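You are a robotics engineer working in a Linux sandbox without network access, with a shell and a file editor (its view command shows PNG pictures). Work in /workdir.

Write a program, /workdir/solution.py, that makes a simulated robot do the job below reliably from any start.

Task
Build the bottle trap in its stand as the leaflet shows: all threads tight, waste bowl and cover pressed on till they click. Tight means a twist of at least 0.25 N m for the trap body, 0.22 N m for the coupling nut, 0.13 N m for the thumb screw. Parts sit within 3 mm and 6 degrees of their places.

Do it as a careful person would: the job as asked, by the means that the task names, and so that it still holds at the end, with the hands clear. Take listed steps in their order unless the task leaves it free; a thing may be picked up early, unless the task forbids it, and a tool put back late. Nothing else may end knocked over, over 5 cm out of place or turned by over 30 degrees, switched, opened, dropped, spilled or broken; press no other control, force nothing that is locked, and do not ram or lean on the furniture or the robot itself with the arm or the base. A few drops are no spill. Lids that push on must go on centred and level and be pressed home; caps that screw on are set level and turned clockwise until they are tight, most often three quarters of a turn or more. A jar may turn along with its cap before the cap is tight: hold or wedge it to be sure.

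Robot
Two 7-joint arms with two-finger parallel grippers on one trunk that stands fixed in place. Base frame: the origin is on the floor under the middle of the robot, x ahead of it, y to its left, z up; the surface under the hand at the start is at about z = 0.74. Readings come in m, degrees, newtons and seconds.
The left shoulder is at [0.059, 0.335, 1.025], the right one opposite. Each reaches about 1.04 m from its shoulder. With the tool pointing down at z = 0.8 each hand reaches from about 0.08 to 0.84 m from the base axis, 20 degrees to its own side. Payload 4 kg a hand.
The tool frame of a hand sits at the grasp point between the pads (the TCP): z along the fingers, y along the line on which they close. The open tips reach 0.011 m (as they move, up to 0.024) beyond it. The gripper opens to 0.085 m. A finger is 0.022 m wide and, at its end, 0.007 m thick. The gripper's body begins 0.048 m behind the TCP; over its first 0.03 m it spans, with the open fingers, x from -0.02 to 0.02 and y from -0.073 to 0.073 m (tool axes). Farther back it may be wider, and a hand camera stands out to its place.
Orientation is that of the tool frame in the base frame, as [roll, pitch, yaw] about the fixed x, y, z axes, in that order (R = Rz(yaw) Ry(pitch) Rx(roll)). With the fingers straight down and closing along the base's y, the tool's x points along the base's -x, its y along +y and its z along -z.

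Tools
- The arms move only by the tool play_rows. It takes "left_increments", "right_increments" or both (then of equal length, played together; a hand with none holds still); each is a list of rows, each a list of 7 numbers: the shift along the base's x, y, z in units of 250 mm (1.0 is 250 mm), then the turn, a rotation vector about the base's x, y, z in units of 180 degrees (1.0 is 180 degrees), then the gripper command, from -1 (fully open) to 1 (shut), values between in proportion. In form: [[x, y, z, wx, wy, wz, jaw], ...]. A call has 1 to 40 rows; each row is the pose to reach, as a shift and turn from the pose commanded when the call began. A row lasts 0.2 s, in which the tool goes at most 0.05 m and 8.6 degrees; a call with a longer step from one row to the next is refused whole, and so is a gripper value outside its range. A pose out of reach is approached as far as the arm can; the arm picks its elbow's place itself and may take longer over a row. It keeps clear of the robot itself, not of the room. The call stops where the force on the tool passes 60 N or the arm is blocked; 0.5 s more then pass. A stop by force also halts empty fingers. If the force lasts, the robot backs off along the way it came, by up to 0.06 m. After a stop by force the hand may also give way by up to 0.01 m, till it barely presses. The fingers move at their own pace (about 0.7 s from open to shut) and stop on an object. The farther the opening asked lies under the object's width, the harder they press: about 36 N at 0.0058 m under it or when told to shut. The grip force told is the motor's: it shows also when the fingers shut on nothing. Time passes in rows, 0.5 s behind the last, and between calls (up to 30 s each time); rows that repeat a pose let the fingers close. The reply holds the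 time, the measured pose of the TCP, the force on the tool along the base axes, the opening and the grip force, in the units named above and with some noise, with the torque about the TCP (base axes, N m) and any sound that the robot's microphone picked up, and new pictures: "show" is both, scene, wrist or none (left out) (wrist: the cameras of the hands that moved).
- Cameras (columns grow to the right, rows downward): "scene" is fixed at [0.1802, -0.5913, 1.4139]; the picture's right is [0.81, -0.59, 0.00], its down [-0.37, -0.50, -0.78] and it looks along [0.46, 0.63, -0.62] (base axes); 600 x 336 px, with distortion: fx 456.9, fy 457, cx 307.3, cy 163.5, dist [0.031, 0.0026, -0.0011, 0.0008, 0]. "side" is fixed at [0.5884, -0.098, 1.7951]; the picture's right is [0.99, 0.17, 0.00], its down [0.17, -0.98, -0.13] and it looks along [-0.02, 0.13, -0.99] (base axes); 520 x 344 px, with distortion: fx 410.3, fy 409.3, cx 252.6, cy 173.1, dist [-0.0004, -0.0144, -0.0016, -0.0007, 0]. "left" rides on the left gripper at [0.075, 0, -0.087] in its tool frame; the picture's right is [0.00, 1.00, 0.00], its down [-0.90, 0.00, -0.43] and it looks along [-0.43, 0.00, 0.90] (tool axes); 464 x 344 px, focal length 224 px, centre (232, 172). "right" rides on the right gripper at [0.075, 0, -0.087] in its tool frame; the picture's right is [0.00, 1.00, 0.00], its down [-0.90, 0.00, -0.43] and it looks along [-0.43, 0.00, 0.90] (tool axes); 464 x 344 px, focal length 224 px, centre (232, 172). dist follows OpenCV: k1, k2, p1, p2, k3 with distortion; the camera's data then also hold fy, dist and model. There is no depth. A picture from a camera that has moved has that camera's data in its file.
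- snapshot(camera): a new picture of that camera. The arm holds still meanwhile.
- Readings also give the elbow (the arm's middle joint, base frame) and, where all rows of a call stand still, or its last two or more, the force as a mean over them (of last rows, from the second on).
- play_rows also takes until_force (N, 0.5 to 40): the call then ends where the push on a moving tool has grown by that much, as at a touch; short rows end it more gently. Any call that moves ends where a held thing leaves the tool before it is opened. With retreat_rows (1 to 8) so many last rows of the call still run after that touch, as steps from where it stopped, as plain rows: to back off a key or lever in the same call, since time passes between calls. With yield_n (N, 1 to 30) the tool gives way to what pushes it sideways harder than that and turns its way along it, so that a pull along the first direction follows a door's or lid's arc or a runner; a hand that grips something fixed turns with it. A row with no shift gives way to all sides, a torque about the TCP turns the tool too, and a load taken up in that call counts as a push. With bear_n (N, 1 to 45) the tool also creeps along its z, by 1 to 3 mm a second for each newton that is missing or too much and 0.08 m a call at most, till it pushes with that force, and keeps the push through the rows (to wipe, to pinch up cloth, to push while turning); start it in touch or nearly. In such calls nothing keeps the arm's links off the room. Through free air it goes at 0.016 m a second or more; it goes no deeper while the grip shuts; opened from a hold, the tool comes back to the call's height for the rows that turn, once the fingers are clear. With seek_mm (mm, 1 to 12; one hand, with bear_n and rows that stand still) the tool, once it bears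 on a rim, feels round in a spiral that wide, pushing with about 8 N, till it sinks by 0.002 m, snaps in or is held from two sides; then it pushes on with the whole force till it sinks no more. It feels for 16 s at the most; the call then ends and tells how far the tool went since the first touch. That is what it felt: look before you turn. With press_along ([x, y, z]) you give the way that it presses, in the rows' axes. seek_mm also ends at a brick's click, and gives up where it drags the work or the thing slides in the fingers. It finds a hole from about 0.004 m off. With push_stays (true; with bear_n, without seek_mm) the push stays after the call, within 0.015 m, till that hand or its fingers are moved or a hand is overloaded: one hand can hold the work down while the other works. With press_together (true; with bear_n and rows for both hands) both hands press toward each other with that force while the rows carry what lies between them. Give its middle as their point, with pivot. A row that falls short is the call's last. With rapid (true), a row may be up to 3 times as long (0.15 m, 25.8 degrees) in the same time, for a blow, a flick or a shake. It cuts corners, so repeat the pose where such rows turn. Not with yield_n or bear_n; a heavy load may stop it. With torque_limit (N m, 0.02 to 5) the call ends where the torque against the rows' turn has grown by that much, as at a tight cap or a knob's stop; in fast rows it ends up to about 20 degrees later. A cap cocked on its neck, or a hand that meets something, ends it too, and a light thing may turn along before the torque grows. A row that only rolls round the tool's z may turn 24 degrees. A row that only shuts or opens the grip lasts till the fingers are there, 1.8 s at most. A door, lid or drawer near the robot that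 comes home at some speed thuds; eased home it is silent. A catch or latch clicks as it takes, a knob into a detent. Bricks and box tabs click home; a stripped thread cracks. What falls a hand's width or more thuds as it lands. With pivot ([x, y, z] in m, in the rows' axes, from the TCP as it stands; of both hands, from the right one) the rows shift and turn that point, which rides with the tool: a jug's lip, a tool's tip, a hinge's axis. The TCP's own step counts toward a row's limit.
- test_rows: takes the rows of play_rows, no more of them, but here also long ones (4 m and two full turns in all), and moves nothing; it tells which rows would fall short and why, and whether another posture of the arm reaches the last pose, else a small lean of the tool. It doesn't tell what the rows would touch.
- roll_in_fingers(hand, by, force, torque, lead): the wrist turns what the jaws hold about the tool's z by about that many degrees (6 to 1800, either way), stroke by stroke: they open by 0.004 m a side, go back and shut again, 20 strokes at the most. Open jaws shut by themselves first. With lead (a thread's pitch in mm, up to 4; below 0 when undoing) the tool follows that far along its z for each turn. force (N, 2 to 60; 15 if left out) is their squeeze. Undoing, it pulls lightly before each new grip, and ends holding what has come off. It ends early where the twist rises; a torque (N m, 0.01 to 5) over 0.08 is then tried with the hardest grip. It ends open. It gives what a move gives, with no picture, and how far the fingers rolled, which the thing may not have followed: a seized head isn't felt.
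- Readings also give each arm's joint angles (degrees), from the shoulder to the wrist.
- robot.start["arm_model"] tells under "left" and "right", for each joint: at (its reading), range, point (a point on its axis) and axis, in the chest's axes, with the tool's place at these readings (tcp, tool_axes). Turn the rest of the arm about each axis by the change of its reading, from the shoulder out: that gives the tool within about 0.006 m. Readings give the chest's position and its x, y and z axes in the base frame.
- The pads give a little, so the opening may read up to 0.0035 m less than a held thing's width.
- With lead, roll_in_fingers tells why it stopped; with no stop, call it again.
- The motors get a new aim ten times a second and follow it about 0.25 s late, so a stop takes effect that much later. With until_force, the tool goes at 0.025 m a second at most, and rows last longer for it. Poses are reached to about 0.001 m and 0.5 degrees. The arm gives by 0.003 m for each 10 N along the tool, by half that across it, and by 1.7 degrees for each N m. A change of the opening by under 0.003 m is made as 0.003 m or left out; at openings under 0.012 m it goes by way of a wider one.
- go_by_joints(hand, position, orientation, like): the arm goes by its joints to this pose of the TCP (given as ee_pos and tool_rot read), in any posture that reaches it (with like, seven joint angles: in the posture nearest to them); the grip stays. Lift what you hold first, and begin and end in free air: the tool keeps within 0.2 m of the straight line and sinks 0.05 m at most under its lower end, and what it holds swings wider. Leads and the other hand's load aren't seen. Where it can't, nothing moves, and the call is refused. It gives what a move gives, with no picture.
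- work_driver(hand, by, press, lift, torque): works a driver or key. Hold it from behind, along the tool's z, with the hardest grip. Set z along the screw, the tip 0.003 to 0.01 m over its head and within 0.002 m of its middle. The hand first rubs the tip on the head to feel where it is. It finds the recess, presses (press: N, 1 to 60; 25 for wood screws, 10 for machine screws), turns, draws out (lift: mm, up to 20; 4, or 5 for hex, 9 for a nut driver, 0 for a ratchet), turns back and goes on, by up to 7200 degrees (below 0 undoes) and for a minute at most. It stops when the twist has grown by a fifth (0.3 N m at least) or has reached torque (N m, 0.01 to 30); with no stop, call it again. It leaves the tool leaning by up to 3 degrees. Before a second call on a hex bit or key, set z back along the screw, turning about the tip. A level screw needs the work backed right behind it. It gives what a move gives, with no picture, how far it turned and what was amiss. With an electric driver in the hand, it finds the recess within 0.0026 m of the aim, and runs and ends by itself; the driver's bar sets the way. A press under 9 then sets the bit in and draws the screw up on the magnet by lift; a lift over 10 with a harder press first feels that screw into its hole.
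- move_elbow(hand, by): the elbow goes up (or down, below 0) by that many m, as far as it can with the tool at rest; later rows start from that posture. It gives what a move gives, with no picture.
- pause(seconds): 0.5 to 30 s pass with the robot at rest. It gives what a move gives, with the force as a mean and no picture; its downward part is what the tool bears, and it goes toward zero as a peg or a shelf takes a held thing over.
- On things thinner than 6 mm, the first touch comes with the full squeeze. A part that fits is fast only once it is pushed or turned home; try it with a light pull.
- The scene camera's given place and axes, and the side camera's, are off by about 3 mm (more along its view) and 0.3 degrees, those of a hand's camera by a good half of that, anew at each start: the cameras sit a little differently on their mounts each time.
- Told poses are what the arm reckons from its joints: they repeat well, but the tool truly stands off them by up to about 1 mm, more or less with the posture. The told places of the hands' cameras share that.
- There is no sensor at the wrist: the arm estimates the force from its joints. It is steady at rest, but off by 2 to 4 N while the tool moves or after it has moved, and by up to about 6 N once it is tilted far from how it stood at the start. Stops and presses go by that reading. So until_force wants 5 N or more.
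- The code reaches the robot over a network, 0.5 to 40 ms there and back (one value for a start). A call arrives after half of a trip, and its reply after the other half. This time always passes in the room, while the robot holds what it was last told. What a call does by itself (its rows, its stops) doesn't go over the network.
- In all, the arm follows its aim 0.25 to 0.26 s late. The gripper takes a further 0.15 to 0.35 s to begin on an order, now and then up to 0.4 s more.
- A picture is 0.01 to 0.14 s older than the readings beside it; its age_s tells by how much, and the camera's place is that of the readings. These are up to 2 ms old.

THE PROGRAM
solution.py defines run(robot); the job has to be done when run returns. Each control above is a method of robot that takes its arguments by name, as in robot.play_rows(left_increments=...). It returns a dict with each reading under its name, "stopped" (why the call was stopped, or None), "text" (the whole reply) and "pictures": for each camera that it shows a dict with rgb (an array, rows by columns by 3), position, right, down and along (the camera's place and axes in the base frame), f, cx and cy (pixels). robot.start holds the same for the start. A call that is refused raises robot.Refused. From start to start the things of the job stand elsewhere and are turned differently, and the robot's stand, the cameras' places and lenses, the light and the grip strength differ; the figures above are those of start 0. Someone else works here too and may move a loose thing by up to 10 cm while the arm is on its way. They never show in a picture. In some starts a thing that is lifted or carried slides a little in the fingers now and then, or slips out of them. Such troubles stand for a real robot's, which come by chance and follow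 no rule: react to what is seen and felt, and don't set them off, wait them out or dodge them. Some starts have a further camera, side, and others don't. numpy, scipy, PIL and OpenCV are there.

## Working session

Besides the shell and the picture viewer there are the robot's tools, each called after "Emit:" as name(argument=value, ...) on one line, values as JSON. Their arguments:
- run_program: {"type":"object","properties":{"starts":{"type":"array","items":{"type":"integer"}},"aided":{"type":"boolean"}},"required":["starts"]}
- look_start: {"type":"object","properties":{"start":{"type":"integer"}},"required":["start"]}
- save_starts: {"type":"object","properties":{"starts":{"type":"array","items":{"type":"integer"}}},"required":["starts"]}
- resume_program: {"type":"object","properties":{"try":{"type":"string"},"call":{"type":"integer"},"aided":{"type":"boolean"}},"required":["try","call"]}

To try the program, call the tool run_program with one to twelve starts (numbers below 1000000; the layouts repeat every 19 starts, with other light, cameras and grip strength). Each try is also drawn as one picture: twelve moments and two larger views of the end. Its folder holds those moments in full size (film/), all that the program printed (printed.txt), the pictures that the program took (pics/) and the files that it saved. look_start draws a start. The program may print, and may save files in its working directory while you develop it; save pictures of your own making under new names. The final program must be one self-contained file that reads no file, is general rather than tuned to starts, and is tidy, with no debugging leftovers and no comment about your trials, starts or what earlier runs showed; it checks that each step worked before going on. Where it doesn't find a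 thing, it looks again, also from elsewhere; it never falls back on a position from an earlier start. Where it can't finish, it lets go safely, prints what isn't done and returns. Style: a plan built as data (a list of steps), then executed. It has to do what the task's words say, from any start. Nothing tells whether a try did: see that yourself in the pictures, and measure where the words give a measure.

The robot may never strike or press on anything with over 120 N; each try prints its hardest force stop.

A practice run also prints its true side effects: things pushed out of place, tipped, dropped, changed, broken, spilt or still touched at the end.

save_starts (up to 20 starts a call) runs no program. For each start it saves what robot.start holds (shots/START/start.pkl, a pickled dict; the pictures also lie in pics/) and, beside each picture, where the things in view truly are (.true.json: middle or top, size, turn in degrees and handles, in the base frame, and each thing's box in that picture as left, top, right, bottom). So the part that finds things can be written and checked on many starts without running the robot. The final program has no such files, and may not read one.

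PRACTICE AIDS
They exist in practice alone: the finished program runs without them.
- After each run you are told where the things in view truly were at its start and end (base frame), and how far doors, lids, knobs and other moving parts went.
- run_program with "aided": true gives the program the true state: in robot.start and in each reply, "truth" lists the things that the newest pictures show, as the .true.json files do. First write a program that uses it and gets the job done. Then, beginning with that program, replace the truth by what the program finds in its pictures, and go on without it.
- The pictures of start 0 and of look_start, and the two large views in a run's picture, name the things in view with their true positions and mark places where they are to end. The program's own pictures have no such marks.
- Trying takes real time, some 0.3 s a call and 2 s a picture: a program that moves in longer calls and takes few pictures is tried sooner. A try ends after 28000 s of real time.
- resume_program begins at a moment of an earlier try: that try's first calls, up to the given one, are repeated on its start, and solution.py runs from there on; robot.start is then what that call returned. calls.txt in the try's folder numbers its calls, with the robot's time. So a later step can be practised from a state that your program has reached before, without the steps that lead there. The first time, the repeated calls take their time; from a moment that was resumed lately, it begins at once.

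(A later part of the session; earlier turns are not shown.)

```bash
cd /workdir; sed -n 1,290p src/g_job.py
```

```text
# ---------------------------------------------------------------- handling

FITTING_PITCHES = (0, 3, -3, 6, -6, 9, -9, 13, -13, 18, -18, 25, -25)
RAISING_PITCHES = (40, -40, 50, -50, 60, -60, 70, -70)
CARRYING_PITCHES = (90, -90, 75, -75, 105, -105, 60, -60, 120, -120, 45, -45)
CAMERA_DIP = -0.5        # the camera's side of the hand may not point down more than this beside the tower
SPINS = np.arange(0, 360, 15)
# how a held part may have slid, in mm: along the pads, across them, and down
SLIDES = np.array(list(itertools.product(range(-6, 7), (-1.5, 0, 1.5), range(-4, 15))))
SLIDE_DOUBTS = 0.004 * (np.sum(SLIDES[:, :2] ** 2, 1) + np.abs(SLIDES[:, 2]) + np.minimum(SLIDES[:, 2], 0) ** 2)
NUDGES = [np.eye(4)] + [shift(*size * MM * turn(EZ, side)[:, 0]) for size, step in ((1, 90), (2, 45))
                        for side in range(0, 360, step)]
SHOVE = 45 * MM
KEY_NUDGES = [frame(turn(EZ, spin)) for spin in (3, -3, 7, -7)]


class TowerMoved(Trouble):
    """The stand is not where it was last seen."""


class Lost(Trouble):
    """A search of the whole table has not turned a part up."""


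@dataclass(frozen=True)
class Way:
    """How a part can be taken to a goal, and how awkward that is."""

    cost: float
    hand: Arm
    grasp: Grasp
    goal: np.ndarray


class Handler:
    """Both arms and what they know: looking, travelling, picking up and putting down."""

    def __init__(self, robot):
        self.hands = [Arm(robot, side) for side in ("left", "right")]
        self.scene, self.last_seen, self.used_grips = None, {}, []

    # -- getting about

    def above(self, hand, pose, relief, ceiling):
        """The pose, moved up or down so that the hand and its load just pass over everything."""
        for _ in range(2):
            points = apply(pose, hand.cloud())
            pose = hand.leaned(shift(z=max(ceiling - points[:, 2].min(), relief.lack(points))) @ pose)
        return pose

    def route(self, hand, goal, down, without):
        """Poses that lead up, across to above the goal and, if asked, to it, with some parts left out of account."""
        relief, ceiling = self.scene.relief(*without), self.scene.top(*without) + 20 * MM
        start, end = (self.above(hand, pose, relief, ceiling) for pose in (hand.aim, goal))
        start = start if start[2, 3] > hand.aim[2, 3] else hand.aim
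        end = end if end[2, 3] > goal[2, 3] or not down else hand.leaned(goal)
        path = [max(pose, self.above(hand, pose, relief, ceiling), key=lambda option: option[2, 3])
                for pose in hand.swing(start, end)]
        return [start, *path] + [hand.leaned(goal)] * down

    def travel(self, hand, goal, down=True, without=()):
        """Goes up, across to above the goal and, unless told not to, straight to it."""
        path = [hand.aim, *self.route(hand, goal, down, without)]
        hand.follow([pose for a, b in zip(path, path[1:]) if max(gap(a, b)) > 1e-4 for pose in hand.line(a, b, 0.048)])

    def carry_low(self, hand, goal):
        """Carries a load toward the goal just over the loose parts, up to the tower; returns whether it got there."""
        scene, cloud = self.scene, hand.cloud()
        relief, wrist_height = scene.relief(), scene.top() + 0.06

        def is_clear(pose):
            points, load = apply(pose, cloud), (pose @ hand.in_hand)[:3, 3]
            return (hand.effort(pose) < np.inf and scene.floor(load) > scene.board[2, 3] - MM
                    and relief.lack(points) < MM and points[:, 2].max() > wrist_height)

        for share in np.linspace(1, 0.1, 10):
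            end = frame(goal[:3, :3], blend(hand.aim, goal, share)[:3, 3])
            if all(map(is_clear, self.route(hand, end, False, scene.built))):
                self.travel(hand, end, False, scene.built)
                return share == 1
        return False

    def park(self, hand):
        spot = np.array([0.43, 0.54 * hand.outward, 1.09])
        if np.linalg.norm(hand.aim[:3, 3] - spot) > 0.02:
            self.travel(hand, hand.rolled(frame(DOWN, spot), np.clip(hand.posture(hand.aim)[2], -100, 100)))
        hand.unwind()

    def other(self, hand):
        return self.hands[hand is self.hands[0]]

    # -- looking

    def look_round(self, hand, point):
        """Takes pictures to four sides from high above a point."""
        self.park(self.other(hand))
        pose = frame(DOWN, (point[0], point[1], max(self.scene.board[2, 3] + 0.21, self.scene.top() + 0.04)))
        views = []
        for roll in np.array([135, 45, -45, -135]) * np.copysign(1, hand.posture(hand.aim)[2]):
            self.travel(hand, hand.rolled(pose, roll))
            views.append(hand.look())
        return views

    def find_board(self):
        """Finds the board and the stand from high up; returns each hand's pictures."""
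        views = {hand: [] for hand in self.hands}
        level = TABLE_HEIGHT + BOARD_THICKNESS
        for x, y, yaw in ((0.54, 0.2, 0), (0.46, 0.28, 25), (0.6, 0.2, 180)):
            for hand in self.hands:
                goal = frame(tool_rotation(yaw * hand.outward), (x, y * hand.outward, level + 0.36))
                hand.follow(hand.swing(hand.aim, hand.leaned(goal)))
                views[hand].append(hand.look())
            seen = sum(views.values(), [])
            board_score, board = find_slab(BOARD, seen, ground_grid((0.6, 0, level), (0.4, 0.6), 5 * MM))
            stand_score, stand = find_slab(STAND, seen, ground_grid(board[:3, 3], (0.25, 0.4), 4 * MM))
            if board_score > 0.3 and stand_score > 0.5:
                board[2, 3] = stand[2, 3] = level
                self.scene = Scene(board, stand)
                self.scene.poses[PIPE] = stand
                return views
        raise Trouble("the board and the stand are not to be seen")

    def survey(self):
        """Finds everything, and on the way how each camera sits and how high each hand truly is."""
        views, found = self.find_board(), {}
        for hand in self.hands:
            views[hand] += self.look_round(hand, self.scene.board[:3, 3] + 0.19 * hand.outward * EY)
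            hand.tint = np.median([view.tint for view in views[hand]], 0)
            landmarks = [(FIXTURES, self.scene.board), (STAND.shape, self.scene.stand)]
            hand.mount = hand.mount @ rough_mount(views[hand], landmarks)
            for _ in range(2):
                hand.mount, landmarks = calibrate(views[hand], landmarks, hand.mount)
            found[hand] = [pose for _, pose in landmarks]
        board, stand = (blend(*pair, 0.5) for pair in zip(*found.values()))
        for hand in self.hands:
            offset = (stand - found[hand][1])[:3, 3] * (1, 1, 0)
            hand.correct(offset)
            for view in views[hand]:
                view.move(offset)
        self.scene, seen = Scene(board, stand), sum(views.values(), [])
        missing = self.scene.search(PARTS, seen, margin=0.12, afar=False)
        self.scene.map_backdrop(seen)
        if missing:
            self.search(missing)
        for hand in self.hands[::-1]:
            self.feel_board(hand, views[hand][-1])

    def feel_board(self, hand, view):
        """Touches a bare spot of the board, which tells the height of the finger tips."""
        hand.opening = 0.03
        relief, level = self.scene.relief(), self.scene.board[2, 3] + tip_reach(hand.opening)
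        spots = self.spots(self.scene.board[:3, 3] + 0.15 * hand.outward * EY)
        poses = (frame(tool_rotation(yaw), (*spot[:2], level + MM)) for spot in spots for yaw in (90, -90, 0, 180))
        pose = next((pose for pose in poses
                     if hand.effort(pose) < 3 and relief.room(apply(pose, hand.cloud())) > 10 * MM), None)
        if pose is None:
            raise Trouble("there is no bare spot on the board")
        self.park(self.other(hand))
        self.travel(hand, shift(z=0.02) @ pose)
        if not hand.feel(shift(z=-0.015) @ pose, 6, 1.5 * MM) or abs(hand.pose[2, 3] - level) > 8 * MM:
            raise Trouble("the board is not where it was seen")
        error = hand.pose[2, 3] - level
        hand.correct(-error * EZ)
        hand.mount = inverse(view.told) @ shift(z=error) @ view.told @ hand.mount
        hand.rise(0.03)

    def search(self, items):
        """Looks for parts: round where they were last, then over the whole board and beside it."""
        middle = self.scene.board[:3, 3]
        self.last_seen.update({item: self.scene.poses[item] for item in items if item in self.scene.poses})
        points = [self.last_seen[item][:3, 3] for item in items if item in self.last_seen][:1]
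        points += [middle + (x, y * side, 0) for x, y in ((0, 0.19), (0.06, 0.33)) for side in (1, -1)]
        views = []
        for point in points:
            views += self.look_round(min(self.hands, key=lambda hand: np.linalg.norm(hand.shoulder - point)), point)
            items = self.scene.search(items, views, bar=0.55 if point is points[-1] else 0.7)
            if not items:
                return
        raise Lost("not to be seen: " + ", ".join(item.name for item in items))

    def confirm(self, view, item, neighbours=True):
        """Checks that the part, and those round it, are still where they were, as far as a new picture shows them."""
        scene, lost = self.scene, []
        for part, pose in scene.poses.items():
            near = neighbours and part not in scene.built and np.linalg.norm((pose - scene.poses[item])[:3, 3]) < 0.2
            others = scene.others(part)
            if (near or part is item) and view.shown(part, pose, others) > (0.3 if part is item else 0.8):
                slack = (6, 6, 0.5, 0.3, 0.3, 0.3 if part is CUP else 3)
                score, found = track(part, pose, [view], others, 6 * MM, slack)
                if score < 0.62 * scene.scores[part]:
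                    lost.append(part)
                elif part is item:
                    scene.poses[item] = found
        if lost:
            self.search(lost)
            for part in lost:
                scene.scores[part] *= 0.85 if gap(scene.poses[part], self.last_seen[part])[0] < 4 * MM else 1
            raise Trouble("moved: " + ", ".join(part.name for part in lost))

    # -- choosing a grip

    def spots(self, near):
        """Points all over the board, the nearest first."""
        spots = apply(self.scene.board, ground_grid((0, 0, 0), BOARD_HALF_SIZE - 0.035, 0.0275).reshape(-1, 3))
        return sorted(spots, key=lambda spot: np.linalg.norm(spot - near))

    def ring_grasps(self, ring, pose, anyhow):
        """Ways to hold the ring at this pose: for fitting it, or just anyhow."""
        slopes = [(spin, angle_between(pose[:3, :3] @ turn(EZ, spin)[:, 1], EZ) - 90) for spin in SPINS]
        if anyhow:
            return [replace(wall_pinch(ring, ring.height / 2 - depth * MM, spin, pitch, side, slope + lean),
                            cost=0.05 * abs(pitch) + 0.05 * abs(lean) + 0.03 * abs(slope) - 0.7 * depth)
                    for spin, slope in slopes for side in (1, -1) for depth in (1.5, 4)
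                    for pitch, lean in itertools.product((0, 20, -20, 40, -40), (0, 20, -20))]
        slopes = [(spin, abs(slope)) for spin, slope in slopes if abs(slope) < 22]
        if ring.soft:
            grip = max(ring.grip - 0.6 * sum(part is ring for part, _, _ in self.used_grips), 0.7) * MM
            return [replace(wall_pinch(ring, grip, spin, pitch, side), cost=0.4 * abs(pitch) + 0.1 * slope)
                    for pitch in FITTING_PITCHES[:9] for spin, slope in slopes for side in (1, -1)]
        to_rails = heading(pose[:3, 1]) - heading(self.scene.board[:3, 0])
        return [replace(clasp(ring.width * MM, ring.grip * MM, spin, pitch),
                        cost=0.15 * abs(pitch) + 0.1 * slope + 6 * (abs(wrap(to_rails + spin, 180)) > 38))
                for pitch in FITTING_PITCHES for spin, slope in slopes]

    def grasps(self, item, pose, anyhow=False):
        """Ways to hold the part at this pose with the fingers closing on the level: for fitting it, or just anyhow."""
        if item.is_ring:
            return self.ring_grasps(item, pose, anyhow)
        width, grip = item.width * MM, item.grip * MM
        down = heading(-pose[2, :3]) if pose[2, 2] < 0.999 else 0
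        spins = [spin for spin in down + SPINS if abs(pose[2, :3] @ turn(EZ, spin)[:, 1]) < 0.1]
        pitches = FITTING_PITCHES + (35, -35, 45, -45) * anyhow
        if pose[2, 2] < -0.9:
            width, flipped = item.span(0, item.foot_grip * MM) * MM, frame(turn(EY, 180))
            return [Grasp(flipped @ clasp(width, -item.foot_grip * MM, -spin, pitch).tool, width, 0.3 * abs(pitch))
                    for pitch in (pitches if anyhow else pitches[:7]) for spin in spins]
        grasps = [replace(clasp(width, grip, spin, pitch), cost=0.15 * abs(pitch))
                  for pitch in pitches for spin in spins if is_upright(pose)]
        if pose[2, 2] > 0.97 or not (anyhow or item in (BODY, SCREW)):
            return grasps

        def depth_below(height):
            point = apply(pose, EZ * height)
            return point[2] - (self.scene.top(item) if self.scene.on_tower(pose) else self.scene.floor(point)) - 2 * MM

        holds = [(width, grip - item.proud * MM, 0), (width, grip, 0.5)]
        if anyhow:
            holds += [(item.span(middle, 12 * MM) * MM, middle - PAD_HALF_WIDTH, 20 * abs(middle - item.height / 2))
                      for middle in np.arange(0, item.height + 2 * MM, 4 * MM)
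                      if item.span(middle, 12 * MM) < item.span(middle, 5 * MM) + 1]
        for width, height, cost in holds:
            deepest = depth_below(height + PAD_HALF_WIDTH)
            grasps += [replace(clasp(width, height, down + 180 * (pitch < 0), pitch, deepest),
                               cost=cost + 0.03 * abs(abs(pitch) - (90 if anyhow else 45)))
                       for pitch in (CARRYING_PITCHES if anyhow else RAISING_PITCHES)]
        if anyhow and abs(pose[2, 2]) < 0.4 and item.height + JAW_ROOM < FULL_OPENING:
            ways = itertools.product((0, 8, -8, 20, -20, 40, -40), (3, -0.5), (0, 3.5, -3.5, 7, -7), (1, -1))
            grasps += [replace(end_pinch(item.height, down + lean, past_axis * MM, aside * MM, side),
                               cost=3 + 0.03 * abs(lean) - 0.3 * past_axis + 0.1 * abs(aside))
                       for lean, past_axis, aside, side in ways]
        return grasps

    def choose(self, item, pose, goals, lift=0.0, anyhow=False):
        """The handiest way to take the part from the pose to one of the goals and the lift above it, or None."""
        scene = self.scene
        at_part, at_goal = (scene.relief(item, *scene.built * (scene.on_tower(place) and is_upright(place)))
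                            for place in (pose, goals[0]))

        def crowding(relief, place, grasp):
            room = relief.room(apply(place @ grasp.tool, hand_cloud(grasp.opening)))
            if room < 3 * MM:
                return 9.0 if room and item in scene.fallen else np.inf
            return 0.25 * (relief.MARGINS[0] - room) / MM

        def repeats(hand, grasp):
            return sum(part is item and user is hand and gap(used.tool, grasp.tool)[1] < 20
                       for part, user, used in self.used_grips)

        def snags(grasp):
            fingers = apply(grasp.tool, hand_cloud(grasp.width + JAW_ROOM / 2))
            fingers = fingers[np.linalg.norm(fingers - item.shape.middle, axis=1) < item.shape.reach + 0.02]
            return any(item.shape.contains(fingers + height * place[2, :3]).any()
                       for height in np.arange(0, item.height, 6 * MM) for place in (pose, goals[0]))

        grasps = [grasp for grasp in self.grasps(item, pose, anyhow)
                  if grasp.tool[2, 0] > CAMERA_DIP or not scene.on_tower(goals[0])]
        tools, ends = np.reshape([grasp.tool for grasp in grasps], (-1, 4, 4)), np.array([goals, shift(z=lift) @ goals])
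        options = [(grasp.cost + effort + repeats(hand, grasp), hand, grasp)
                   for hand in self.hands for grasp, effort in zip(grasps, hand.effort(pose @ tools))]
        best, least = None, np.inf
```

```bash
cd /workdir; sed -n 291,530p src/g_job.py
```

```text
        for cost, hand, grasp in sorted(options, key=lambda option: option[0]):
            if cost >= least:
                break
            efforts = hand.effort(ends @ grasp.tool).max(0)
            efforts += scene.on_tower(goals[0]) * np.maximum((ends[0] @ grasp.tool)[:, 0, 0], 0)
            cost += crowding(at_part, pose, grasp) if cost + efforts.min() < least else 0
            if cost + efforts.min() >= least or snags(grasp):
                continue
            for index in np.argsort(efforts)[:40]:
                total = cost + efforts[index]
                total += crowding(at_goal, goals[index], grasp) if total < least else 0
                if total < least:
                    best, least = Way(total, hand, grasp, goals[index]), total
        return best

    # -- picking up and putting down

    def pick(self, item, way):
        """Goes to the part, looks again, grips it and lifts it."""
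        scene, hand, grasp = self.scene, way.hand, way.grasp
        self.used_grips.append((item, hand, grasp))
        self.park(self.other(hand))
        hand.opening = grasp.opening
        self.travel(hand, scene.poses[item] @ grasp.tool, down=False)
        self.confirm(hand.look(), item)
        tool = scene.poses[item] @ grasp.tool
        hover = apply(scene.poses[item], item.shape.cloud)[:, 2].max() + 20 * MM - apply(tool, hand.cloud())[:, 2].min()
        hand.move(hand.leaned(shift(z=hover) @ tool))
        self.confirm(hand.look(), item, neighbours=False)
        tool = scene.poses[item] @ grasp.tool
        hand.settle(hand.leaned(shift(z=hover - 15 * MM) @ tool))
        if hand.feel(tool, step=4 * MM) and hand.pose[2, 3] > tool[2, 3] + MM:
            self.withdraw(hand)
            if not scene.on_tower(scene.poses[item]):
                self.search([item])
            raise Trouble(f"the fingers met something beside the {item.name}")
        hand.settle(tool)
        self.last_seen[item] = scene.poses.pop(item)
        hand.grip(item, grasp.width)
        in_hand = inverse(hand.pose) @ self.last_seen[item]
        middle = EZ * apply(grasp.tool, EZ * tip_reach(grasp.width))[2]
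        in_hand[1, 3] += apply(inverse(grasp.tool), middle)[1] - apply(in_hand, middle)[1]
        hand.held, hand.in_hand = item, in_hand
        hand.rise(0.03, 0.01)

    def check_held(self, hand, view):
        """Measures how the part sits in the fingers."""
        item = hand.held
        if not hand.holds():
            raise Trouble(f"the {item.name} has left the fingers")
        pose, axes = view.tool @ hand.in_hand, view.tool[:3, :3]
        tips = apply(view.tool, EZ * tip_reach(hand.width))
        slides = SLIDES @ [unit(np.cross(axes[:, 1], EZ)), axes[:, 1], -EZ] * MM
        unseen = np.abs(unit(slides) @ unit(tips - view.eye)) > 0.9
        slack = (1, 1, 0.7, 3 if item.soft else 0.3, 0.4, 0.5)
        firm = fit(item.shape, pose, [view], slack, radius=3, axes=axes, centre=tips)
        finds = [(max(agreement(item, firm, [view])[0], CONVINCING) + 0.03, firm)]
        for tilt in (0,) if item is SCREW else (0, 4, -4, 8, -8) if item.soft else (0, 4, -4, 9, -9, 16, -16):
            tilted = turned_about(pose, tips, turn(axes[:, 0 if item.soft else 1], tilt))
            best = np.argmax(agreement(item, tilted, [view], (), slides) - SLIDE_DOUBTS - unseen)
            slid = fit(item.shape, shift(*slides[best]) @ tilted, [view], slack, radius=3, axes=axes, centre=tips)
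            doubt = SLIDE_DOUBTS[best] + (0.003 if item.soft else 0.008) * abs(tilt)
            finds.append((agreement(item, slid, [view])[0] - doubt, slid))
        pose = max(finds, key=lambda find: find[0])[1]
        hand.in_hand = inverse(view.tool) @ (keyed(pose, [view]) if item is CUP else pose)

    def withdraw(self, hand):
        """Opens the fingers a little and lifts them clear."""
        if hand.force[2] > 4:
            hand.play([shift(z=0.3 * MM) @ hand.pose])
        if hand.opening < hand.width - MM or hand.width < MM:
            hand.set_opening(hand.width + JAW_ROOM)
        lack = self.scene.relief().lack(apply(hand.aim, hand.cloud()))
        if lack > 0:
            hand.rise(lack + 10 * MM, 0.02)

    def let_go(self, hand, pose=None):
        """Opens the fingers and lifts them over the part, which stays at the pose."""
        self.scene.poses[hand.held] = self.last_seen[hand.held] = hand.load if pose is None else pose
        hand.held = None
        self.withdraw(hand)

    def put_down(self, hand, goal):
        """Sets the held part down at the goal."""
        if not self.carry_low(hand, goal @ inverse(hand.in_hand)):
            self.travel(hand, goal @ inverse(hand.in_hand), down=False)
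        self.check_held(hand, hand.look())
        tool = goal @ inverse(hand.in_hand)
        hand.move(hand.leaned(shift(z=12 * MM) @ tool))
        hand.feel(shift(z=-4 * MM) @ tool, 6, 1.5 * MM)
        self.let_go(hand, goal)

    def put_away(self, hand):
        """Finds a place for the held part and sets it down there, the way up that it came."""
        item, relief, cloud = hand.held, self.scene.relief(), hand_cloud(hand.held_width + JAW_ROOM)

        def cost(place):
            tool = place @ inverse(hand.in_hand)
            return hand.effort(tool) - relief.room(apply(tool, cloud)) / MM

        near = self.scene.board[:3, 3] + 0.2 * hand.outward * EY
        self.put_down(hand, min(itertools.islice(self.free_places(item, self.last_seen[item], near), 150), key=cost))

    def free_places(self, item, pose, near):
        """Poses on the board at which the part has room when it is this way up, the nearest to a point first."""
        relief, rest = self.scene.relief(item), frame(pose[:3, :3])
        rest = shift(*-apply(rest, item.shape.middle)[:2], -apply(rest, item.shape.cloud)[:, 2].min()) @ rest
        for spot in self.spots(near):
            for spin in SPINS[::2]:
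                place = frame(turn(EZ, spin), spot) @ rest
                points = apply(place, item.shape.samples)
                if relief.room(points + 2 * MM * EZ) > 10 * MM and self.scene.floor(points).min() > spot[2] - MM:
                    yield place

    def relocate(self, item, drawback, upright=False):
        """Carries a part to a free place with a small drawback, or stands it up there; returns whether it could."""
        pose = self.scene.poses[item]
        if not self.choose(item, pose, [pose], anyhow=True):
            return False
        places = self.free_places(item, np.eye(4) if upright else pose, pose[:3, 3])
        places = ((drawback(place), place) for place in places)
        places = sorted(itertools.islice((pair for pair in places if pair[0] < np.inf), 80), key=lambda pair: pair[0])
        finger_room = shift(z=12 * MM * (upright and item.is_ring))
        for first in range(0, len(places), 10):
            way = self.choose(item, pose, [finger_room @ place for _, place in places[first:first + 10]], anyhow=True)
            if way:
                self.pick(item, way)
                self.put_down(way.hand, way.goal)
                self.search([item])
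                return True
        return False

    def shove(self, item):
        """Pushes a part toward free room with the shut fingers, a ring also from within; returns whether it could."""
        scene, fist, options = self.scene, hand_cloud(0.0), []
        if scene.on_tower(scene.poses[item]):
            return False
        points = apply(scene.poses[item], item.shape.cloud)
        with_it, without_it, middle = scene.relief(), scene.relief(item), points.mean(0)
        for along in (turn(EZ, spin)[:, 0] for spin in SPINS):
            goal = middle + SHOVE * along
            off_the_edge = scene.floor(goal + 0.02 * along) < scene.board[2, 3] - MM and along[0] < 0.3
            blocked = not all(without_it.room(points + share * SHOVE * along + 0.01 * EZ) for share in (0.5, 1))
            if off_the_edge or blocked:
                continue
            spread = (points - middle) @ along
            leads = [spread.min() - 18 * MM] + [spread.max() - 20 * MM] * item.is_ring
            ways = itertools.product(leads, (0.3, 0.55, 0.8), SPINS[::3], (0, 20, -20, 40, -40))
            for lead, share, yaw, pitch in ways:
                height = points[:, 2].min() + share * np.ptp(points[:, 2])
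                tips = (*(middle + lead * along)[:2], height + PAD_HALF_WIDTH * np.sin(np.radians(abs(pitch))))
                start = frame(tool_rotation(yaw, pitch), tips) @ shift(z=-tip_reach(0.0))
                path = np.array([shift(*length * along) @ start for length in np.linspace(0, SHOVE + 10 * MM, 4)])
                cost = 3 * share + 0.03 * abs(pitch) - 60 * np.linalg.norm((goal - scene.stand[:3, 3])[:2])
                options += [(cost + hand.effort(path).max(), hand, path) for hand in self.hands]
        for cost, hand, path in sorted(options, key=lambda option: option[0]):
            if (cost < np.inf and with_it.room(apply(path[0], fist))
                    and all(without_it.room(apply(pose, fist)) for pose in path)):
                self.park(self.other(hand))
                hand.opening = 0.0
                self.travel(hand, shift(z=np.ptp(points[:, 2]) + 0.02) @ path[0])
                if not hand.feel(path[0], step=4 * MM):
                    hand.feel(path[-1], 12, 4 * MM)
                hand.move(blend(hand.pose, path[0], 0.2))
                hand.rise(item.shape.reach * 2)
                self.search([item])
                return True
        return False

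    def turn_over(self, item):
        """Lifts an upturned part by its foot and sets it down with the other hand; returns whether it could."""
        way = self.choose(item, self.scene.poses[item], [self.scene.poses[item]])
        if way:
            self.pick(item, way)
            self.pass_on(way.hand, self.other(way.hand), item.width * MM, clasp(item.width * MM, item.grip * MM).tool)
            self.last_seen[item] = np.eye(4)
            self.park(self.other(way.hand))
            self.put_away(self.other(way.hand))
            self.scene.fallen.discard(item)
            self.search([item])
        return bool(way)

    def pass_on(self, giver, taker, width, grasp):
        """Holds a part out to the other hand, which takes it from the far end with its fingers crosswise."""
        item, height = giver.held, max(1.1, self.scene.top() + 0.13)
        self.travel(giver, frame(tool_rotation(90 * giver.outward, -90), (0.47, 0.02 * giver.outward, height)))
        self.check_held(giver, giver.look())
        tool = min((giver.load @ frame(turn(EZ, heading(giver.in_hand[0, :3]) + side)) @ grasp for side in (90, -90)),
                   key=lambda tool: taker.effort(tool) - tool[0, 0])
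        taker.opening = min(width + 2 * JAW_ROOM, FULL_OPENING)
        self.travel(taker, tool @ shift(z=-0.1))
        taker.settle(tool @ shift(z=-0.04))
        taker.feel(tool, step=4 * MM)
        taker.grip(item, width)
        taker.held, taker.in_hand, giver.held = item, inverse(taker.pose) @ giver.load, None
        giver.set_opening(giver.width + 2 * JAW_ROOM)
        giver.move(giver.aim @ shift(z=-0.1))
        self.park(giver)

    def gauge(self, hand, place, ledge):
        """Touches the ledge beside a hole with the held part, which tells how far it sticks out of the fingers."""
        tool = shift(z=ledge - place[2, 3]) @ place @ shift(x=6 * MM) @ inverse(hand.in_hand)
        hand.settle(hand.leaned(shift(z=15 * MM) @ tool))
        if not hand.feel(shift(z=-14 * MM) @ tool, 6, 1.5 * MM):
            raise Trouble(f"the {hand.held.name} does not reach down as far as it should")
        hand.in_hand = hand.in_hand @ shift(z=ledge - hand.load[2, 3])
        hand.rise(3 * MM)

    def lower(self, hand, place, rim, nudges, press_on):
        """Lowers the held part by feel, with each nudge in turn; returns whether it got to its place."""
        home = place[2, 3] + min(15 * MM, (rim - place[2, 3]) / 2)
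        for nudge in nudges:
            tool = place @ nudge @ inverse(hand.in_hand)
            hand.settle(hand.leaned(shift(z=rim + 2.5 * MM - place[2, 3]) @ tool))
            hand.feel(shift(z=-press_on) @ tool, step=2 * MM)
            if hand.load[2, 3] < home:
                return True
            hand.rise(rim + 3 * MM - hand.load[2, 3], 0.01)
        return False

    def line_up(self, hand, goal, rim, find_base):
        """Looks at the held part and at the rim from beside it, then brings the part over the rim."""
        def hover(base):
            return shift(z=rim + 8 * MM - (base @ goal)[2, 3]) @ base @ goal @ inverse(hand.in_hand)

        over = hover(find_base())
        aside = shift(*(-55 * MM * unit(over[:3, 0] * (1, 1, 0)))) @ over
        lack = max(self.scene.relief(*self.scene.built).lack(apply(aside, hand.cloud())), 10 * MM)
        if gap(hand.aim, over)[0] < 0.02:
            hand.move(hand.leaned(shift(z=lack) @ over))
            hand.move(hand.leaned(shift(z=lack) @ aside))
        else:
            self.carry_low(hand, aside)
            self.travel(hand, shift(z=lack) @ aside)
        view = hand.look()
        self.check_held(hand, view)
        base = find_base([view], [(hand.held.shape, view.tool @ hand.in_hand)])
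        hand.move(hand.leaned(shift(z=lack) @ hover(base)))
        hand.move(hand.leaned(hover(base)))
        return base @ goal
```

```bash
cd /workdir; cat src/h_build.py
```

```text
# ---------------------------------------------------------------- building

STIFFNESS = 1.5 / MM     # newtons of push for each metre that the aim lies below the hand
WEDGING = 26 * MM        # an aim this much lower bears down with some 23 N and firms the grip on the thumb screw
STROKE = 270.0
OUTLET_HEADING = -76.0   # in the stand; three turns and a bit later the outlet points as in the leaflet


class Misplaced(Trouble):
    """A close look has shown that a part is not in its place."""


class Builder(Handler):
    """The skills that the plan calls for."""

    # -- the tower in the stand

    def seat(self, item, spin=0.0, above=0.0):
        return self.scene.stand @ frame(turn(EZ, spin), EZ * (item.seat + above) * MM)

    def spin(self, pose):
        return heading(pose[:3, 0]) - heading(self.scene.stand[:3, 0])

    def rim(self, step):
        return self.scene.stand[2, 3] + step.rim * MM

    def nearest_hand(self):
        return min(self.hands, key=lambda hand: np.linalg.norm(hand.shoulder - self.scene.stand[:3, 3]))

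    def find_tower(self, guide, views=(), load=()):
        """The stand's pose; with pictures, the tower is first moved to where they show the guide."""
        scene = self.scene
        if not views:
            return scene.stand
        others = [*scene.others(), *load]
        stand_shows = guide is STAND or max(view.shown(STAND, scene.stand, others) for view in views) > 0.3
        if stand_shows:
            score, stand = track(STAND, scene.stand, views, others, 8 * MM, (5, 5, 0.3, 0.05, 0.05, 3))
            if score < CONVINCING:
                raise TowerMoved("the stand is not where it was")
            if guide is STAND or np.greater(gap(stand, scene.stand), (2 * MM, 2)).any():
                scene.move_tower(stand)
        if guide is not STAND:
            pose, others = scene.poses[guide], [*scene.others(guide), *load]
            topmost = [(item.shape, scene.poses[item]) for item in {guide, *scene.built[-3:]}]
            found = clearest(topmost, views, 4 * MM, load) @ pose
            found = fit(guide.shape, found, views, (1, 1, 0.3, 0.05, 0.05, 0.05), others, 2)
            if not stand_shows and agreement(guide, found, views, others)[0] < 0.35 * scene.scores[guide]:
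                raise TowerMoved(f"the {guide.name} is not where it was")
            scene.move_tower(shift(*(found - pose)[:2, 3]) @ scene.stand)
        return scene.stand

    def refind_tower(self):
        scene, spot = self.scene, self.scene.stand[:3, 3]
        load = [(item.shape, inverse(scene.stand) @ scene.poses[item]) for item in scene.built]
        views = self.look_round(self.nearest_hand(), spot)
        score, stand = find_slab(STAND, views, ground_grid(spot, (0.2, 0.2), 4 * MM), load)
        if score < CONVINCING:
            raise TowerMoved("the stand is not to be seen")
        scene.move_tower(stand)

    def look_at_tower(self, hand, height):
        """Takes slanting pictures of the tower from three sides, between the open fingers."""
        self.park(self.other(hand))
        hand.opening, views = FULL_OPENING, []
        over = frame(DOWN, (*self.scene.stand[:2, 3], height + 35 * MM))
        for roll in np.array([120, 0, -120]) * np.copysign(1, hand.posture(hand.aim)[2]):
            self.travel(hand, hand.rolled(over, roll) @ shift(x=50 * MM))
            views.append(hand.look())
        return views

    def inspect(self, hand, item):
        """Whether a picture shows the part in the tower as the scene has it."""
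        scene, view = self.scene, hand.look()
        pose, others = scene.poses[item], scene.others(item)
        found = fit(item.shape, pose, [view], (2, 2, 3, 3, 3, 3), others)
        seen = agreement(item, found, [view], others)[0] > 0.55 * scene.scores[item]
        return seen and gap(found, pose)[0] < 2.5 * MM and angle_between(found[:3, 2], EZ) < 3

    def examine(self, hand, step):
        """Finds out whether the step's part is in its place, hangs on the tower or is not there at all."""
        item, scene = step.part, self.scene
        scene.poses[item] = self.seat(item, above=step.rim - item.seat)
        try:
            self.withdraw(hand)
            views = self.look_at_tower(hand, self.rim(step) + item.height)
        finally:
            del scene.poses[item]
        self.find_tower(step.guide, views)
        seat, others, options = self.seat(item, self.spin(self.last_seen[item]), item.proud), scene.others(), []
        radius, travel = item.shape.cloud[:, 1].max(), self.rim(step) - seat[2, 3]
        tilts = (5, 11, 19, 30, 42) + (57, 73, 90) * (item is SCREW or item.is_ring) + (123,) * (item is SCREW)
        for tilt, side in [(0, 0), *itertools.product(tilts, range(0, 360, 30))]:
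            hinge = turn(EZ, side)
            pose = seat @ turned_about(np.eye(4), radius * hinge[:, 0], turn(hinge[:, 1], tilt))
            sine, hangs = np.hypot(*pose[:2, 2]), item.is_ring and tilt > 15
            asides = np.arange((4 + 8 * hangs) * MM, -9 * MM - 0.6 * item.height * sine, -4 * MM) if tilt > 15 else (0,)
            lowest, highest = hangs * min(travel - 2 * radius * sine, 0), max(travel - radius * np.radians(tilt), 0)
            ups = np.arange(lowest, highest + 3 * MM, 2 * MM)
            moves = np.array([seat[:3, :3] @ hinge @ (aside, 0, up) for aside in asides for up in ups])
            scores = agreement(item, pose, views, others, moves)
            options.append((scores.max() + 0.05 * (tilt == 0), shift(*moves[scores.argmax()]) @ pose))
        poses = [fit(item.shape, pose, views, (1.5, 1.5, 2, 3, 3, 3), others) if is_upright(pose)
                 else track(item, pose, views, others, 4 * MM, ASKEW)[1]
                 for _, pose in sorted(options, key=lambda option: -option[0])[:4]]
        score, pose = max(((agreement(item, pose, views, others)[0] * (1.12 if pose is seat else 1), pose)
                           for pose in (seat, *poses)), key=lambda find: find[0])
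        if score < CONVINCING or not (item.is_ring or scene.tops_tower(item, pose, views)):
            return
        high_side = pose[2, 3] + radius * np.radians(angle_between(pose[:3, 2], EZ))
        if high_side < seat[2, 3] + (4 if item.soft else 2.5) * MM:
            scene.built.append(item)
            pose = seat
        scene.poses[item] = pose

    # -- putting parts in

    def place(self, step):
        """Puts a part in its place in the tower."""
        item, scene = step.part, self.scene
        if item in scene.built:
            return
        if len(scene.poses) < len(PARTS):
            self.search([part for part in PARTS if part not in scene.poses])
        if item.is_ring and np.linalg.norm((scene.poses[item] - scene.stand)[:2, 3]) < 6 * MM:
            hand = self.level_ring(step)
        else:
            hand, goal = self.fetch(step)
            (self.drop_over if item.soft else self.insert)(hand, goal, step)
        if item.is_ring or item is SCREW or not self.inspect(hand, item):
            self.examine(hand, step)
        else:
            scene.built.append(item)
        if item not in scene.built:
            raise Misplaced(f"the {item.name} does not sit right")

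    def way_in(self, step, pose):
        """The way by which the step's part gets from this pose to its place, or None."""
        item = step.part
        spins = {CUP: SPINS[::4], BODY: [OUTLET_HEADING]}.get(item, SPINS)
        goals = [self.seat(item, spin, item.proud + step.early) for spin in spins]
        return self.choose(item, pose, goals, self.rim(step) + 8 * MM - goals[0][2, 3])

    def make_way(self, step):
        """Stands the step's part up or moves it to where it can be taken, or else its nearest neighbour farther off."""
        scene, part = self.scene, step.part
        pose, spot = scene.poses[part], apply(scene.poses[part], part.shape.middle)

        def to_tower(place):
            return getattr(self.way_in(step, place), "cost", np.inf)

        def to_its_foot(place):
            foot = (*apply(place, part.shape.middle)[:2], scene.board[2, 3])
            goals = [frame(turn(EZ, spin), foot) for spin in SPINS[::2]]
            return getattr(self.choose(part, place, goals, anyhow=True), "cost", np.inf)

        def to_be_lifted(place):
            return getattr(self.choose(part, place, [place]), "cost", np.inf)

        def out_of_the_way(place):
            return 0 if np.linalg.norm(place[:3, 3] - spot) > 0.19 else np.inf

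        def distance(item):
            return np.linalg.norm(apply(scene.poses[item], item.shape.samples) - spot, axis=1).min()

        if pose[2, 2] < -0.9:
            moved = self.turn_over(part) or self.relocate(part, to_be_lifted)
        elif part is SCREW or is_upright(pose):
            moved = self.relocate(part, to_tower)
        else:
            moved = self.relocate(part, to_tower, upright=True) or not part.is_ring and self.relocate(part, to_its_foot)
        if moved:
            return
        if not scene.on_tower(pose):
            self.search([part])
            if np.linalg.norm(apply(scene.poses[part], part.shape.middle) - spot) > 3 * MM:
                return
        neighbours = [item for item in scene.poses if item not in (part, *scene.built) and distance(item) < 0.15]
        if not (part in scene.fallen and self.shove(part)
                or any(self.relocate(item, out_of_the_way) for item in sorted(neighbours, key=distance))
                or self.shove(part)):
            raise Trouble(f"no hand can get at the {part.name}")

    def fetch(self, step):
        """Picks the step's part up; returns the hand and the part's place in the stand's frame."""
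        item, scene = step.part, self.scene
        for _ in range(6):
            way = self.way_in(step, scene.poses[item])
            if way:
                self.pick(item, way)
                return way.hand, inverse(scene.stand) @ way.goal
            self.make_way(step)
        raise Trouble(f"no hand can get at the {item.name}")

    def insert(self, hand, goal, step):
        """Takes the held part to its place and lets go; where it sticks, it is lined up anew, then nudged about."""
        item, rim, find_base = step.part, self.rim(step), partial(self.find_tower, step.guide)
        for nudges in (NUDGES[:1], NUDGES[:1], KEY_NUDGES * (item is CUP) + NUDGES[1:5], NUDGES[5:]):
            place, mouth = self.line_up(hand, goal, rim, find_base), rim
            if step.ledge:
                mouth = self.scene.stand[2, 3] + step.ledge * MM
                self.gauge(hand, place, mouth)
            if self.lower(hand, place, mouth, nudges, 0 if step.early else 4 * MM):
                self.let_go(hand, frame(turn(EZ, heading(hand.load[:3, 0])), place[:3, 3] - step.early * MM * EZ))
                return
            hand.rise(rim + 8 * MM - hand.load[2, 3], 0.01)
        raise Trouble(f"the {item.name} does not go in")

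    def drop_over(self, hand, goal, step):
        """Lets a rubber ring go with the finger tips just above the rim."""
        item, rim = step.part, self.rim(step)
        place = self.line_up(hand, goal, rim, partial(self.find_tower, step.guide))
        self.check_held(hand, hand.look())
        tool = place @ inverse(hand.in_hand)
        tool = shift(z=rim + 0.5 * MM - apply(tool, hand_cloud(hand.held_width))[:, 2].min()) @ tool
        hand.settle(shift(z=(item.grip + 1.5) * MM) @ tool)
        hand.settle(tool)
        self.let_go(hand)

    def level_ring(self, step):
        """Pins the sides of a hanging ring to the rim, turns it level, draws its high side over the edge and down."""
        item, seat, pose = step.part, self.seat(step.part), self.scene.poses[step.part]
        outside, pose = np.ptp(item.shape.cloud[:, 0]), frame(pose[:3, :3], (*seat[:2, 3], pose[2, 3]))
        hinge = unit(np.cross(pose[:3, 2], EZ))
        rot = turn(hinge, angle_between(pose[:3, 2], EZ)) @ pose[:3, :3]
        level = frame(rot, pose[:3, 3] + MM * EZ + 2.5 * MM * np.cross(hinge, EZ))
        options = [(hand, pinch(outside, -1.5 * MM, heading(hinge @ pose[:3, :3]) + side, pitch).tool, abs(pitch))
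                   for hand in self.hands for side in (90, -90) for pitch in range(-45, 46, 5)]
        hand, grasp, _ = min(options, key=lambda option: 0.1 * option[2] + sum(
            option[0].effort(place @ option[1]) for place in (pose, level)))
        self.park(self.other(hand))
        hand.opening = outside + JAW_ROOM
        self.travel(hand, shift(z=self.rim(step) + 0.03 - pose[2, 3]) @ pose @ grasp)
        hand.feel(pose @ grasp, step=4 * MM)
        hand.settle(pose @ grasp)
        hand.set_opening(outside - 3 * MM)
        hand.play([blend(pose, level, share) @ grasp for share in np.arange(1, 9) / 8])
        lowest = min(level[2, 3], max(seat[2, 3] + 2.5 * MM, level[2, 3] - 15 * MM))
        hand.feel(frame(rot, (*seat[:2, 3], lowest)) @ grasp, 12, 1.5 * MM)
        hand.set_opening(outside + JAW_ROOM)
        self.withdraw(hand)
        return hand

    # -- pressing and screwing

    def reach_for(self, hand, item, roll):
        """Brings the open fingers round a part in the tower; returns the pose in which they are to close."""
        scene, grasp = self.scene, clasp(item.width * MM, item.grip * MM).tool
        hand.opening, overlap = item.width * MM + JAW_ROOM, item.height - item.grip * MM
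        self.travel(hand, shift(z=overlap + 25 * MM) @ hand.rolled(scene.poses[item] @ grasp, roll))
        self.find_tower(item, [hand.look()], [(HAND_BULK, self.other(hand).pose)])
        tool = hand.rolled(scene.poses[item] @ grasp, roll)
        hand.settle(hand.leaned(shift(z=overlap + 5 * MM) @ tool))
        if hand.feel(tool) and hand.pose[2, 3] > tool[2, 3] + 2 * MM:
            raise Trouble(f"the fingers met something beside the {item.name}")
        return tool

    def press(self, step):
        """Pushes a part down, a little harder each time, until it clicks."""
        item, hand = step.part, self.nearest_hand()
        self.park(self.other(hand))
        tool = self.reach_for(hand, item, np.clip(hand.posture(hand.aim)[2], -90, 90))
        hand.settle(tool)
        hand.grip(item, item.width * MM)
        light = hand.force[2]
        while not hand.clicked and hand.force[2] - light < step.push and hand.aim[2, 3] > tool[2, 3] - 0.035:
            hand.play([shift(z=-2.5 * MM) @ hand.aim] * 3)
        self.withdraw(hand)
        if not hand.clicked:
            raise Trouble(f"the {item.name} did not click")
        hand.clicked, self.scene.poses[item] = False, self.seat(item)

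    @contextmanager
    def steadying(self, hand):
        """Holds the waste bowl from the side, the camera above the fingers, while something else is done."""
        scene = self.scene

        def hold(yaw):
            rot = tool_rotation(yaw, -90)
            return frame(rot, apply(scene.poses[BOWL], EZ * 20 * MM) - 8 * MM * rot[:, 2])

        yaw = min(hand.outward * np.arange(60, 165, 15), key=lambda yaw: hand.effort(hold(yaw)))
        self.park(self.other(hand))
        hand.opening = 0.075
        self.travel(hand, hold(yaw) @ shift(z=-0.08))
        self.find_tower(FIBRE_WASHER, [hand.look()])
        try:
            hand.settle(hold(yaw) @ shift(z=-0.04))
            hand.feel(hold(yaw), step=4 * MM)
            hand.grip(BOWL, 0.05)
            yield
        finally:
            self.withdraw(self.other(hand))
            hand.set_opening(0.075)
            hand.move(hand.aim @ shift(z=-0.08))

    def screw(self, step):
        """Turns a part clockwise, stroke by stroke, until it has twice borne well over the twist that it needs."""
        hand, proofs = self.nearest_hand(), 0
        self.park(self.other(hand))
        self.reach_for(hand, step.part, -STROKE / 2)
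        for _ in range(16):
            proofs += self.stroke(hand, step) > 1.3 * step.torque
            if proofs == 2:
                break
        self.withdraw(hand)
        if proofs < 2 or self.degrees_left(step) > 180:
            raise Trouble(f"the {step.part.name} is not tight")

    def wring(self, step):
        """Runs a thin screw in, then bears down and turns on until it has three times borne the twist that it needs."""
        item, hand, proofs = step.part, self.nearest_hand(), 0
        self.park(self.other(hand))
        with self.steadying(self.other(hand)):
            self.reach_for(hand, item, -STROKE / 2)
            for _ in range(int(np.ceil(self.degrees_left(step) / STROKE - 0.01))):
                self.bear_and_roll(hand, step, 1.5 * MM, 20)
            for _ in range(8):
                self.bear_and_roll(hand, step, WEDGING, 8)
                proofs += self.bears_twist(hand, step)
                if proofs == 3:
                    break
        self.withdraw(hand)
        if not proofs:
            raise Trouble(f"the {item.name} is not tight")

    def take_hold(self, hand, item, roll):
        """Rolls the open fingers back round a part in the tower and grips it; returns the pose in which they closed."""
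        start = hand.rolled(self.scene.poses[item] @ clasp(item.width * MM, item.grip * MM).tool, roll)
        hand.roll(roll - hand.posture(hand.aim)[2], 20)
        hand.settle(start)
        hand.grip(item, item.width * MM)
        return start

    def note_turn(self, step, degrees):
        """Takes it that the step's part has gone this far down its thread."""
        spin, left = self.spin(self.scene.poses[step.part]) - degrees, max(0.0, self.degrees_left(step) - degrees)
        self.scene.poses[step.part] = self.seat(step.part, spin, left / 360 * step.lead)

    def bear_and_roll(self, hand, step, depth, pace):
        """A whole stroke, aimed this much lower, at this many degrees a row; the fingers slip where the part stops."""
        start = self.take_hold(hand, step.part, -STROKE / 2)
        hand.play([shift(z=-depth) @ start] * 2)
        stopped = hand.roll(STROKE, pace)
        hand.play([shift(z=(start - hand.pose)[2, 3]) @ hand.pose] * 2)
        hand.set_opening(step.part.width * MM + JAW_ROOM)
        if stopped:
            raise Trouble(f"the {step.part.name} could not be turned ({stopped})")
        self.note_turn(step, STROKE)

    def bears_twist(self, hand, step):
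        """Whether the twist that the part needs can be put on it."""
        self.take_hold(hand, step.part, 0)
        hand.read(hand.robot.roll_in_fingers(hand=hand.side, by=120, force=60, torque=step.torque, lead=step.lead))
        hand.aim, tight = hand.pose, "torque asked" in (hand.reply["stopped"] or "")
        hand.set_opening(step.part.width * MM + JAW_ROOM)
        return tight

    def degrees_left(self, step):
        return 360 * (self.scene.poses[step.part] - self.seat(step.part))[2, 3] / MM / step.lead

    def stroke(self, hand, step):
        """Turns back, grips, turns on and lets go; returns the twist that the part bore at the end."""
        item, left = step.part, self.degrees_left(step)
        length, start = min(STROKE, left + 90), self.take_hold(hand, item, -STROKE / 2)
        fast, slack, held = np.clip(left - 60, 0, length), hand.torque[2], None

        def bear(share):
            hand.play([shift(z=-share * step.push / STIFFNESS) @ hand.pose] * 2)

        bear(0.3)
        stopped = hand.roll(fast, 20, torque_limit=0.6)
        if fast < length and not stopped:
            bear(1)
            stopped = hand.roll(length - fast, 2.5, torque_limit=1.5 * step.torque)
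        if stopped or length > left:
            bear(1)
            for _ in range(10):
                hand.play([hand.aim @ frame(turn(EZ, 1.5))] * 3)
                if hand.torque[2] - slack > 2.1 * step.torque:
                    break
            held = hand.torque[2]
        self.note_turn(step, (heading(start[:3, 0]) - heading(hand.pose[:3, 0]) + 20) % 360 - 20)
        hand.play([hand.pose])
        hand.set_opening(item.width * MM + JAW_ROOM)
        return 0.0 if held is None else held - hand.torque[2]

    # -- troubles

    def clear_hands(self):
        """Puts down what the hands hold and takes them out of the way."""
        for hand in sorted(self.hands, key=lambda hand: (hand.holds(), hand.pose[2, 2])):
            hand.rest()
            hand.aim = hand.pose
            hand.ease_wrist()
            if hand.holds():
                self.put_away(hand)
            lost = hand.held
            if lost:
                self.scene.fallen.add(lost)
                self.let_go(hand)
            self.withdraw(hand)
            self.park(hand)
            self.scene.poses.pop(lost, None)

    def recover(self, step, trouble):
        """Clears the hands and finds the tower, and a part that got lost over it, again."""
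        self.clear_hands()
        if isinstance(trouble, TowerMoved):
            self.refind_tower()
        pose = self.scene.poses.get(step.part)
        unsure = step.part not in self.scene.built and (pose is None or self.scene.on_tower(pose))
        if unsure and not isinstance(trouble, Misplaced):
            self.examine(self.nearest_hand(), step)
```

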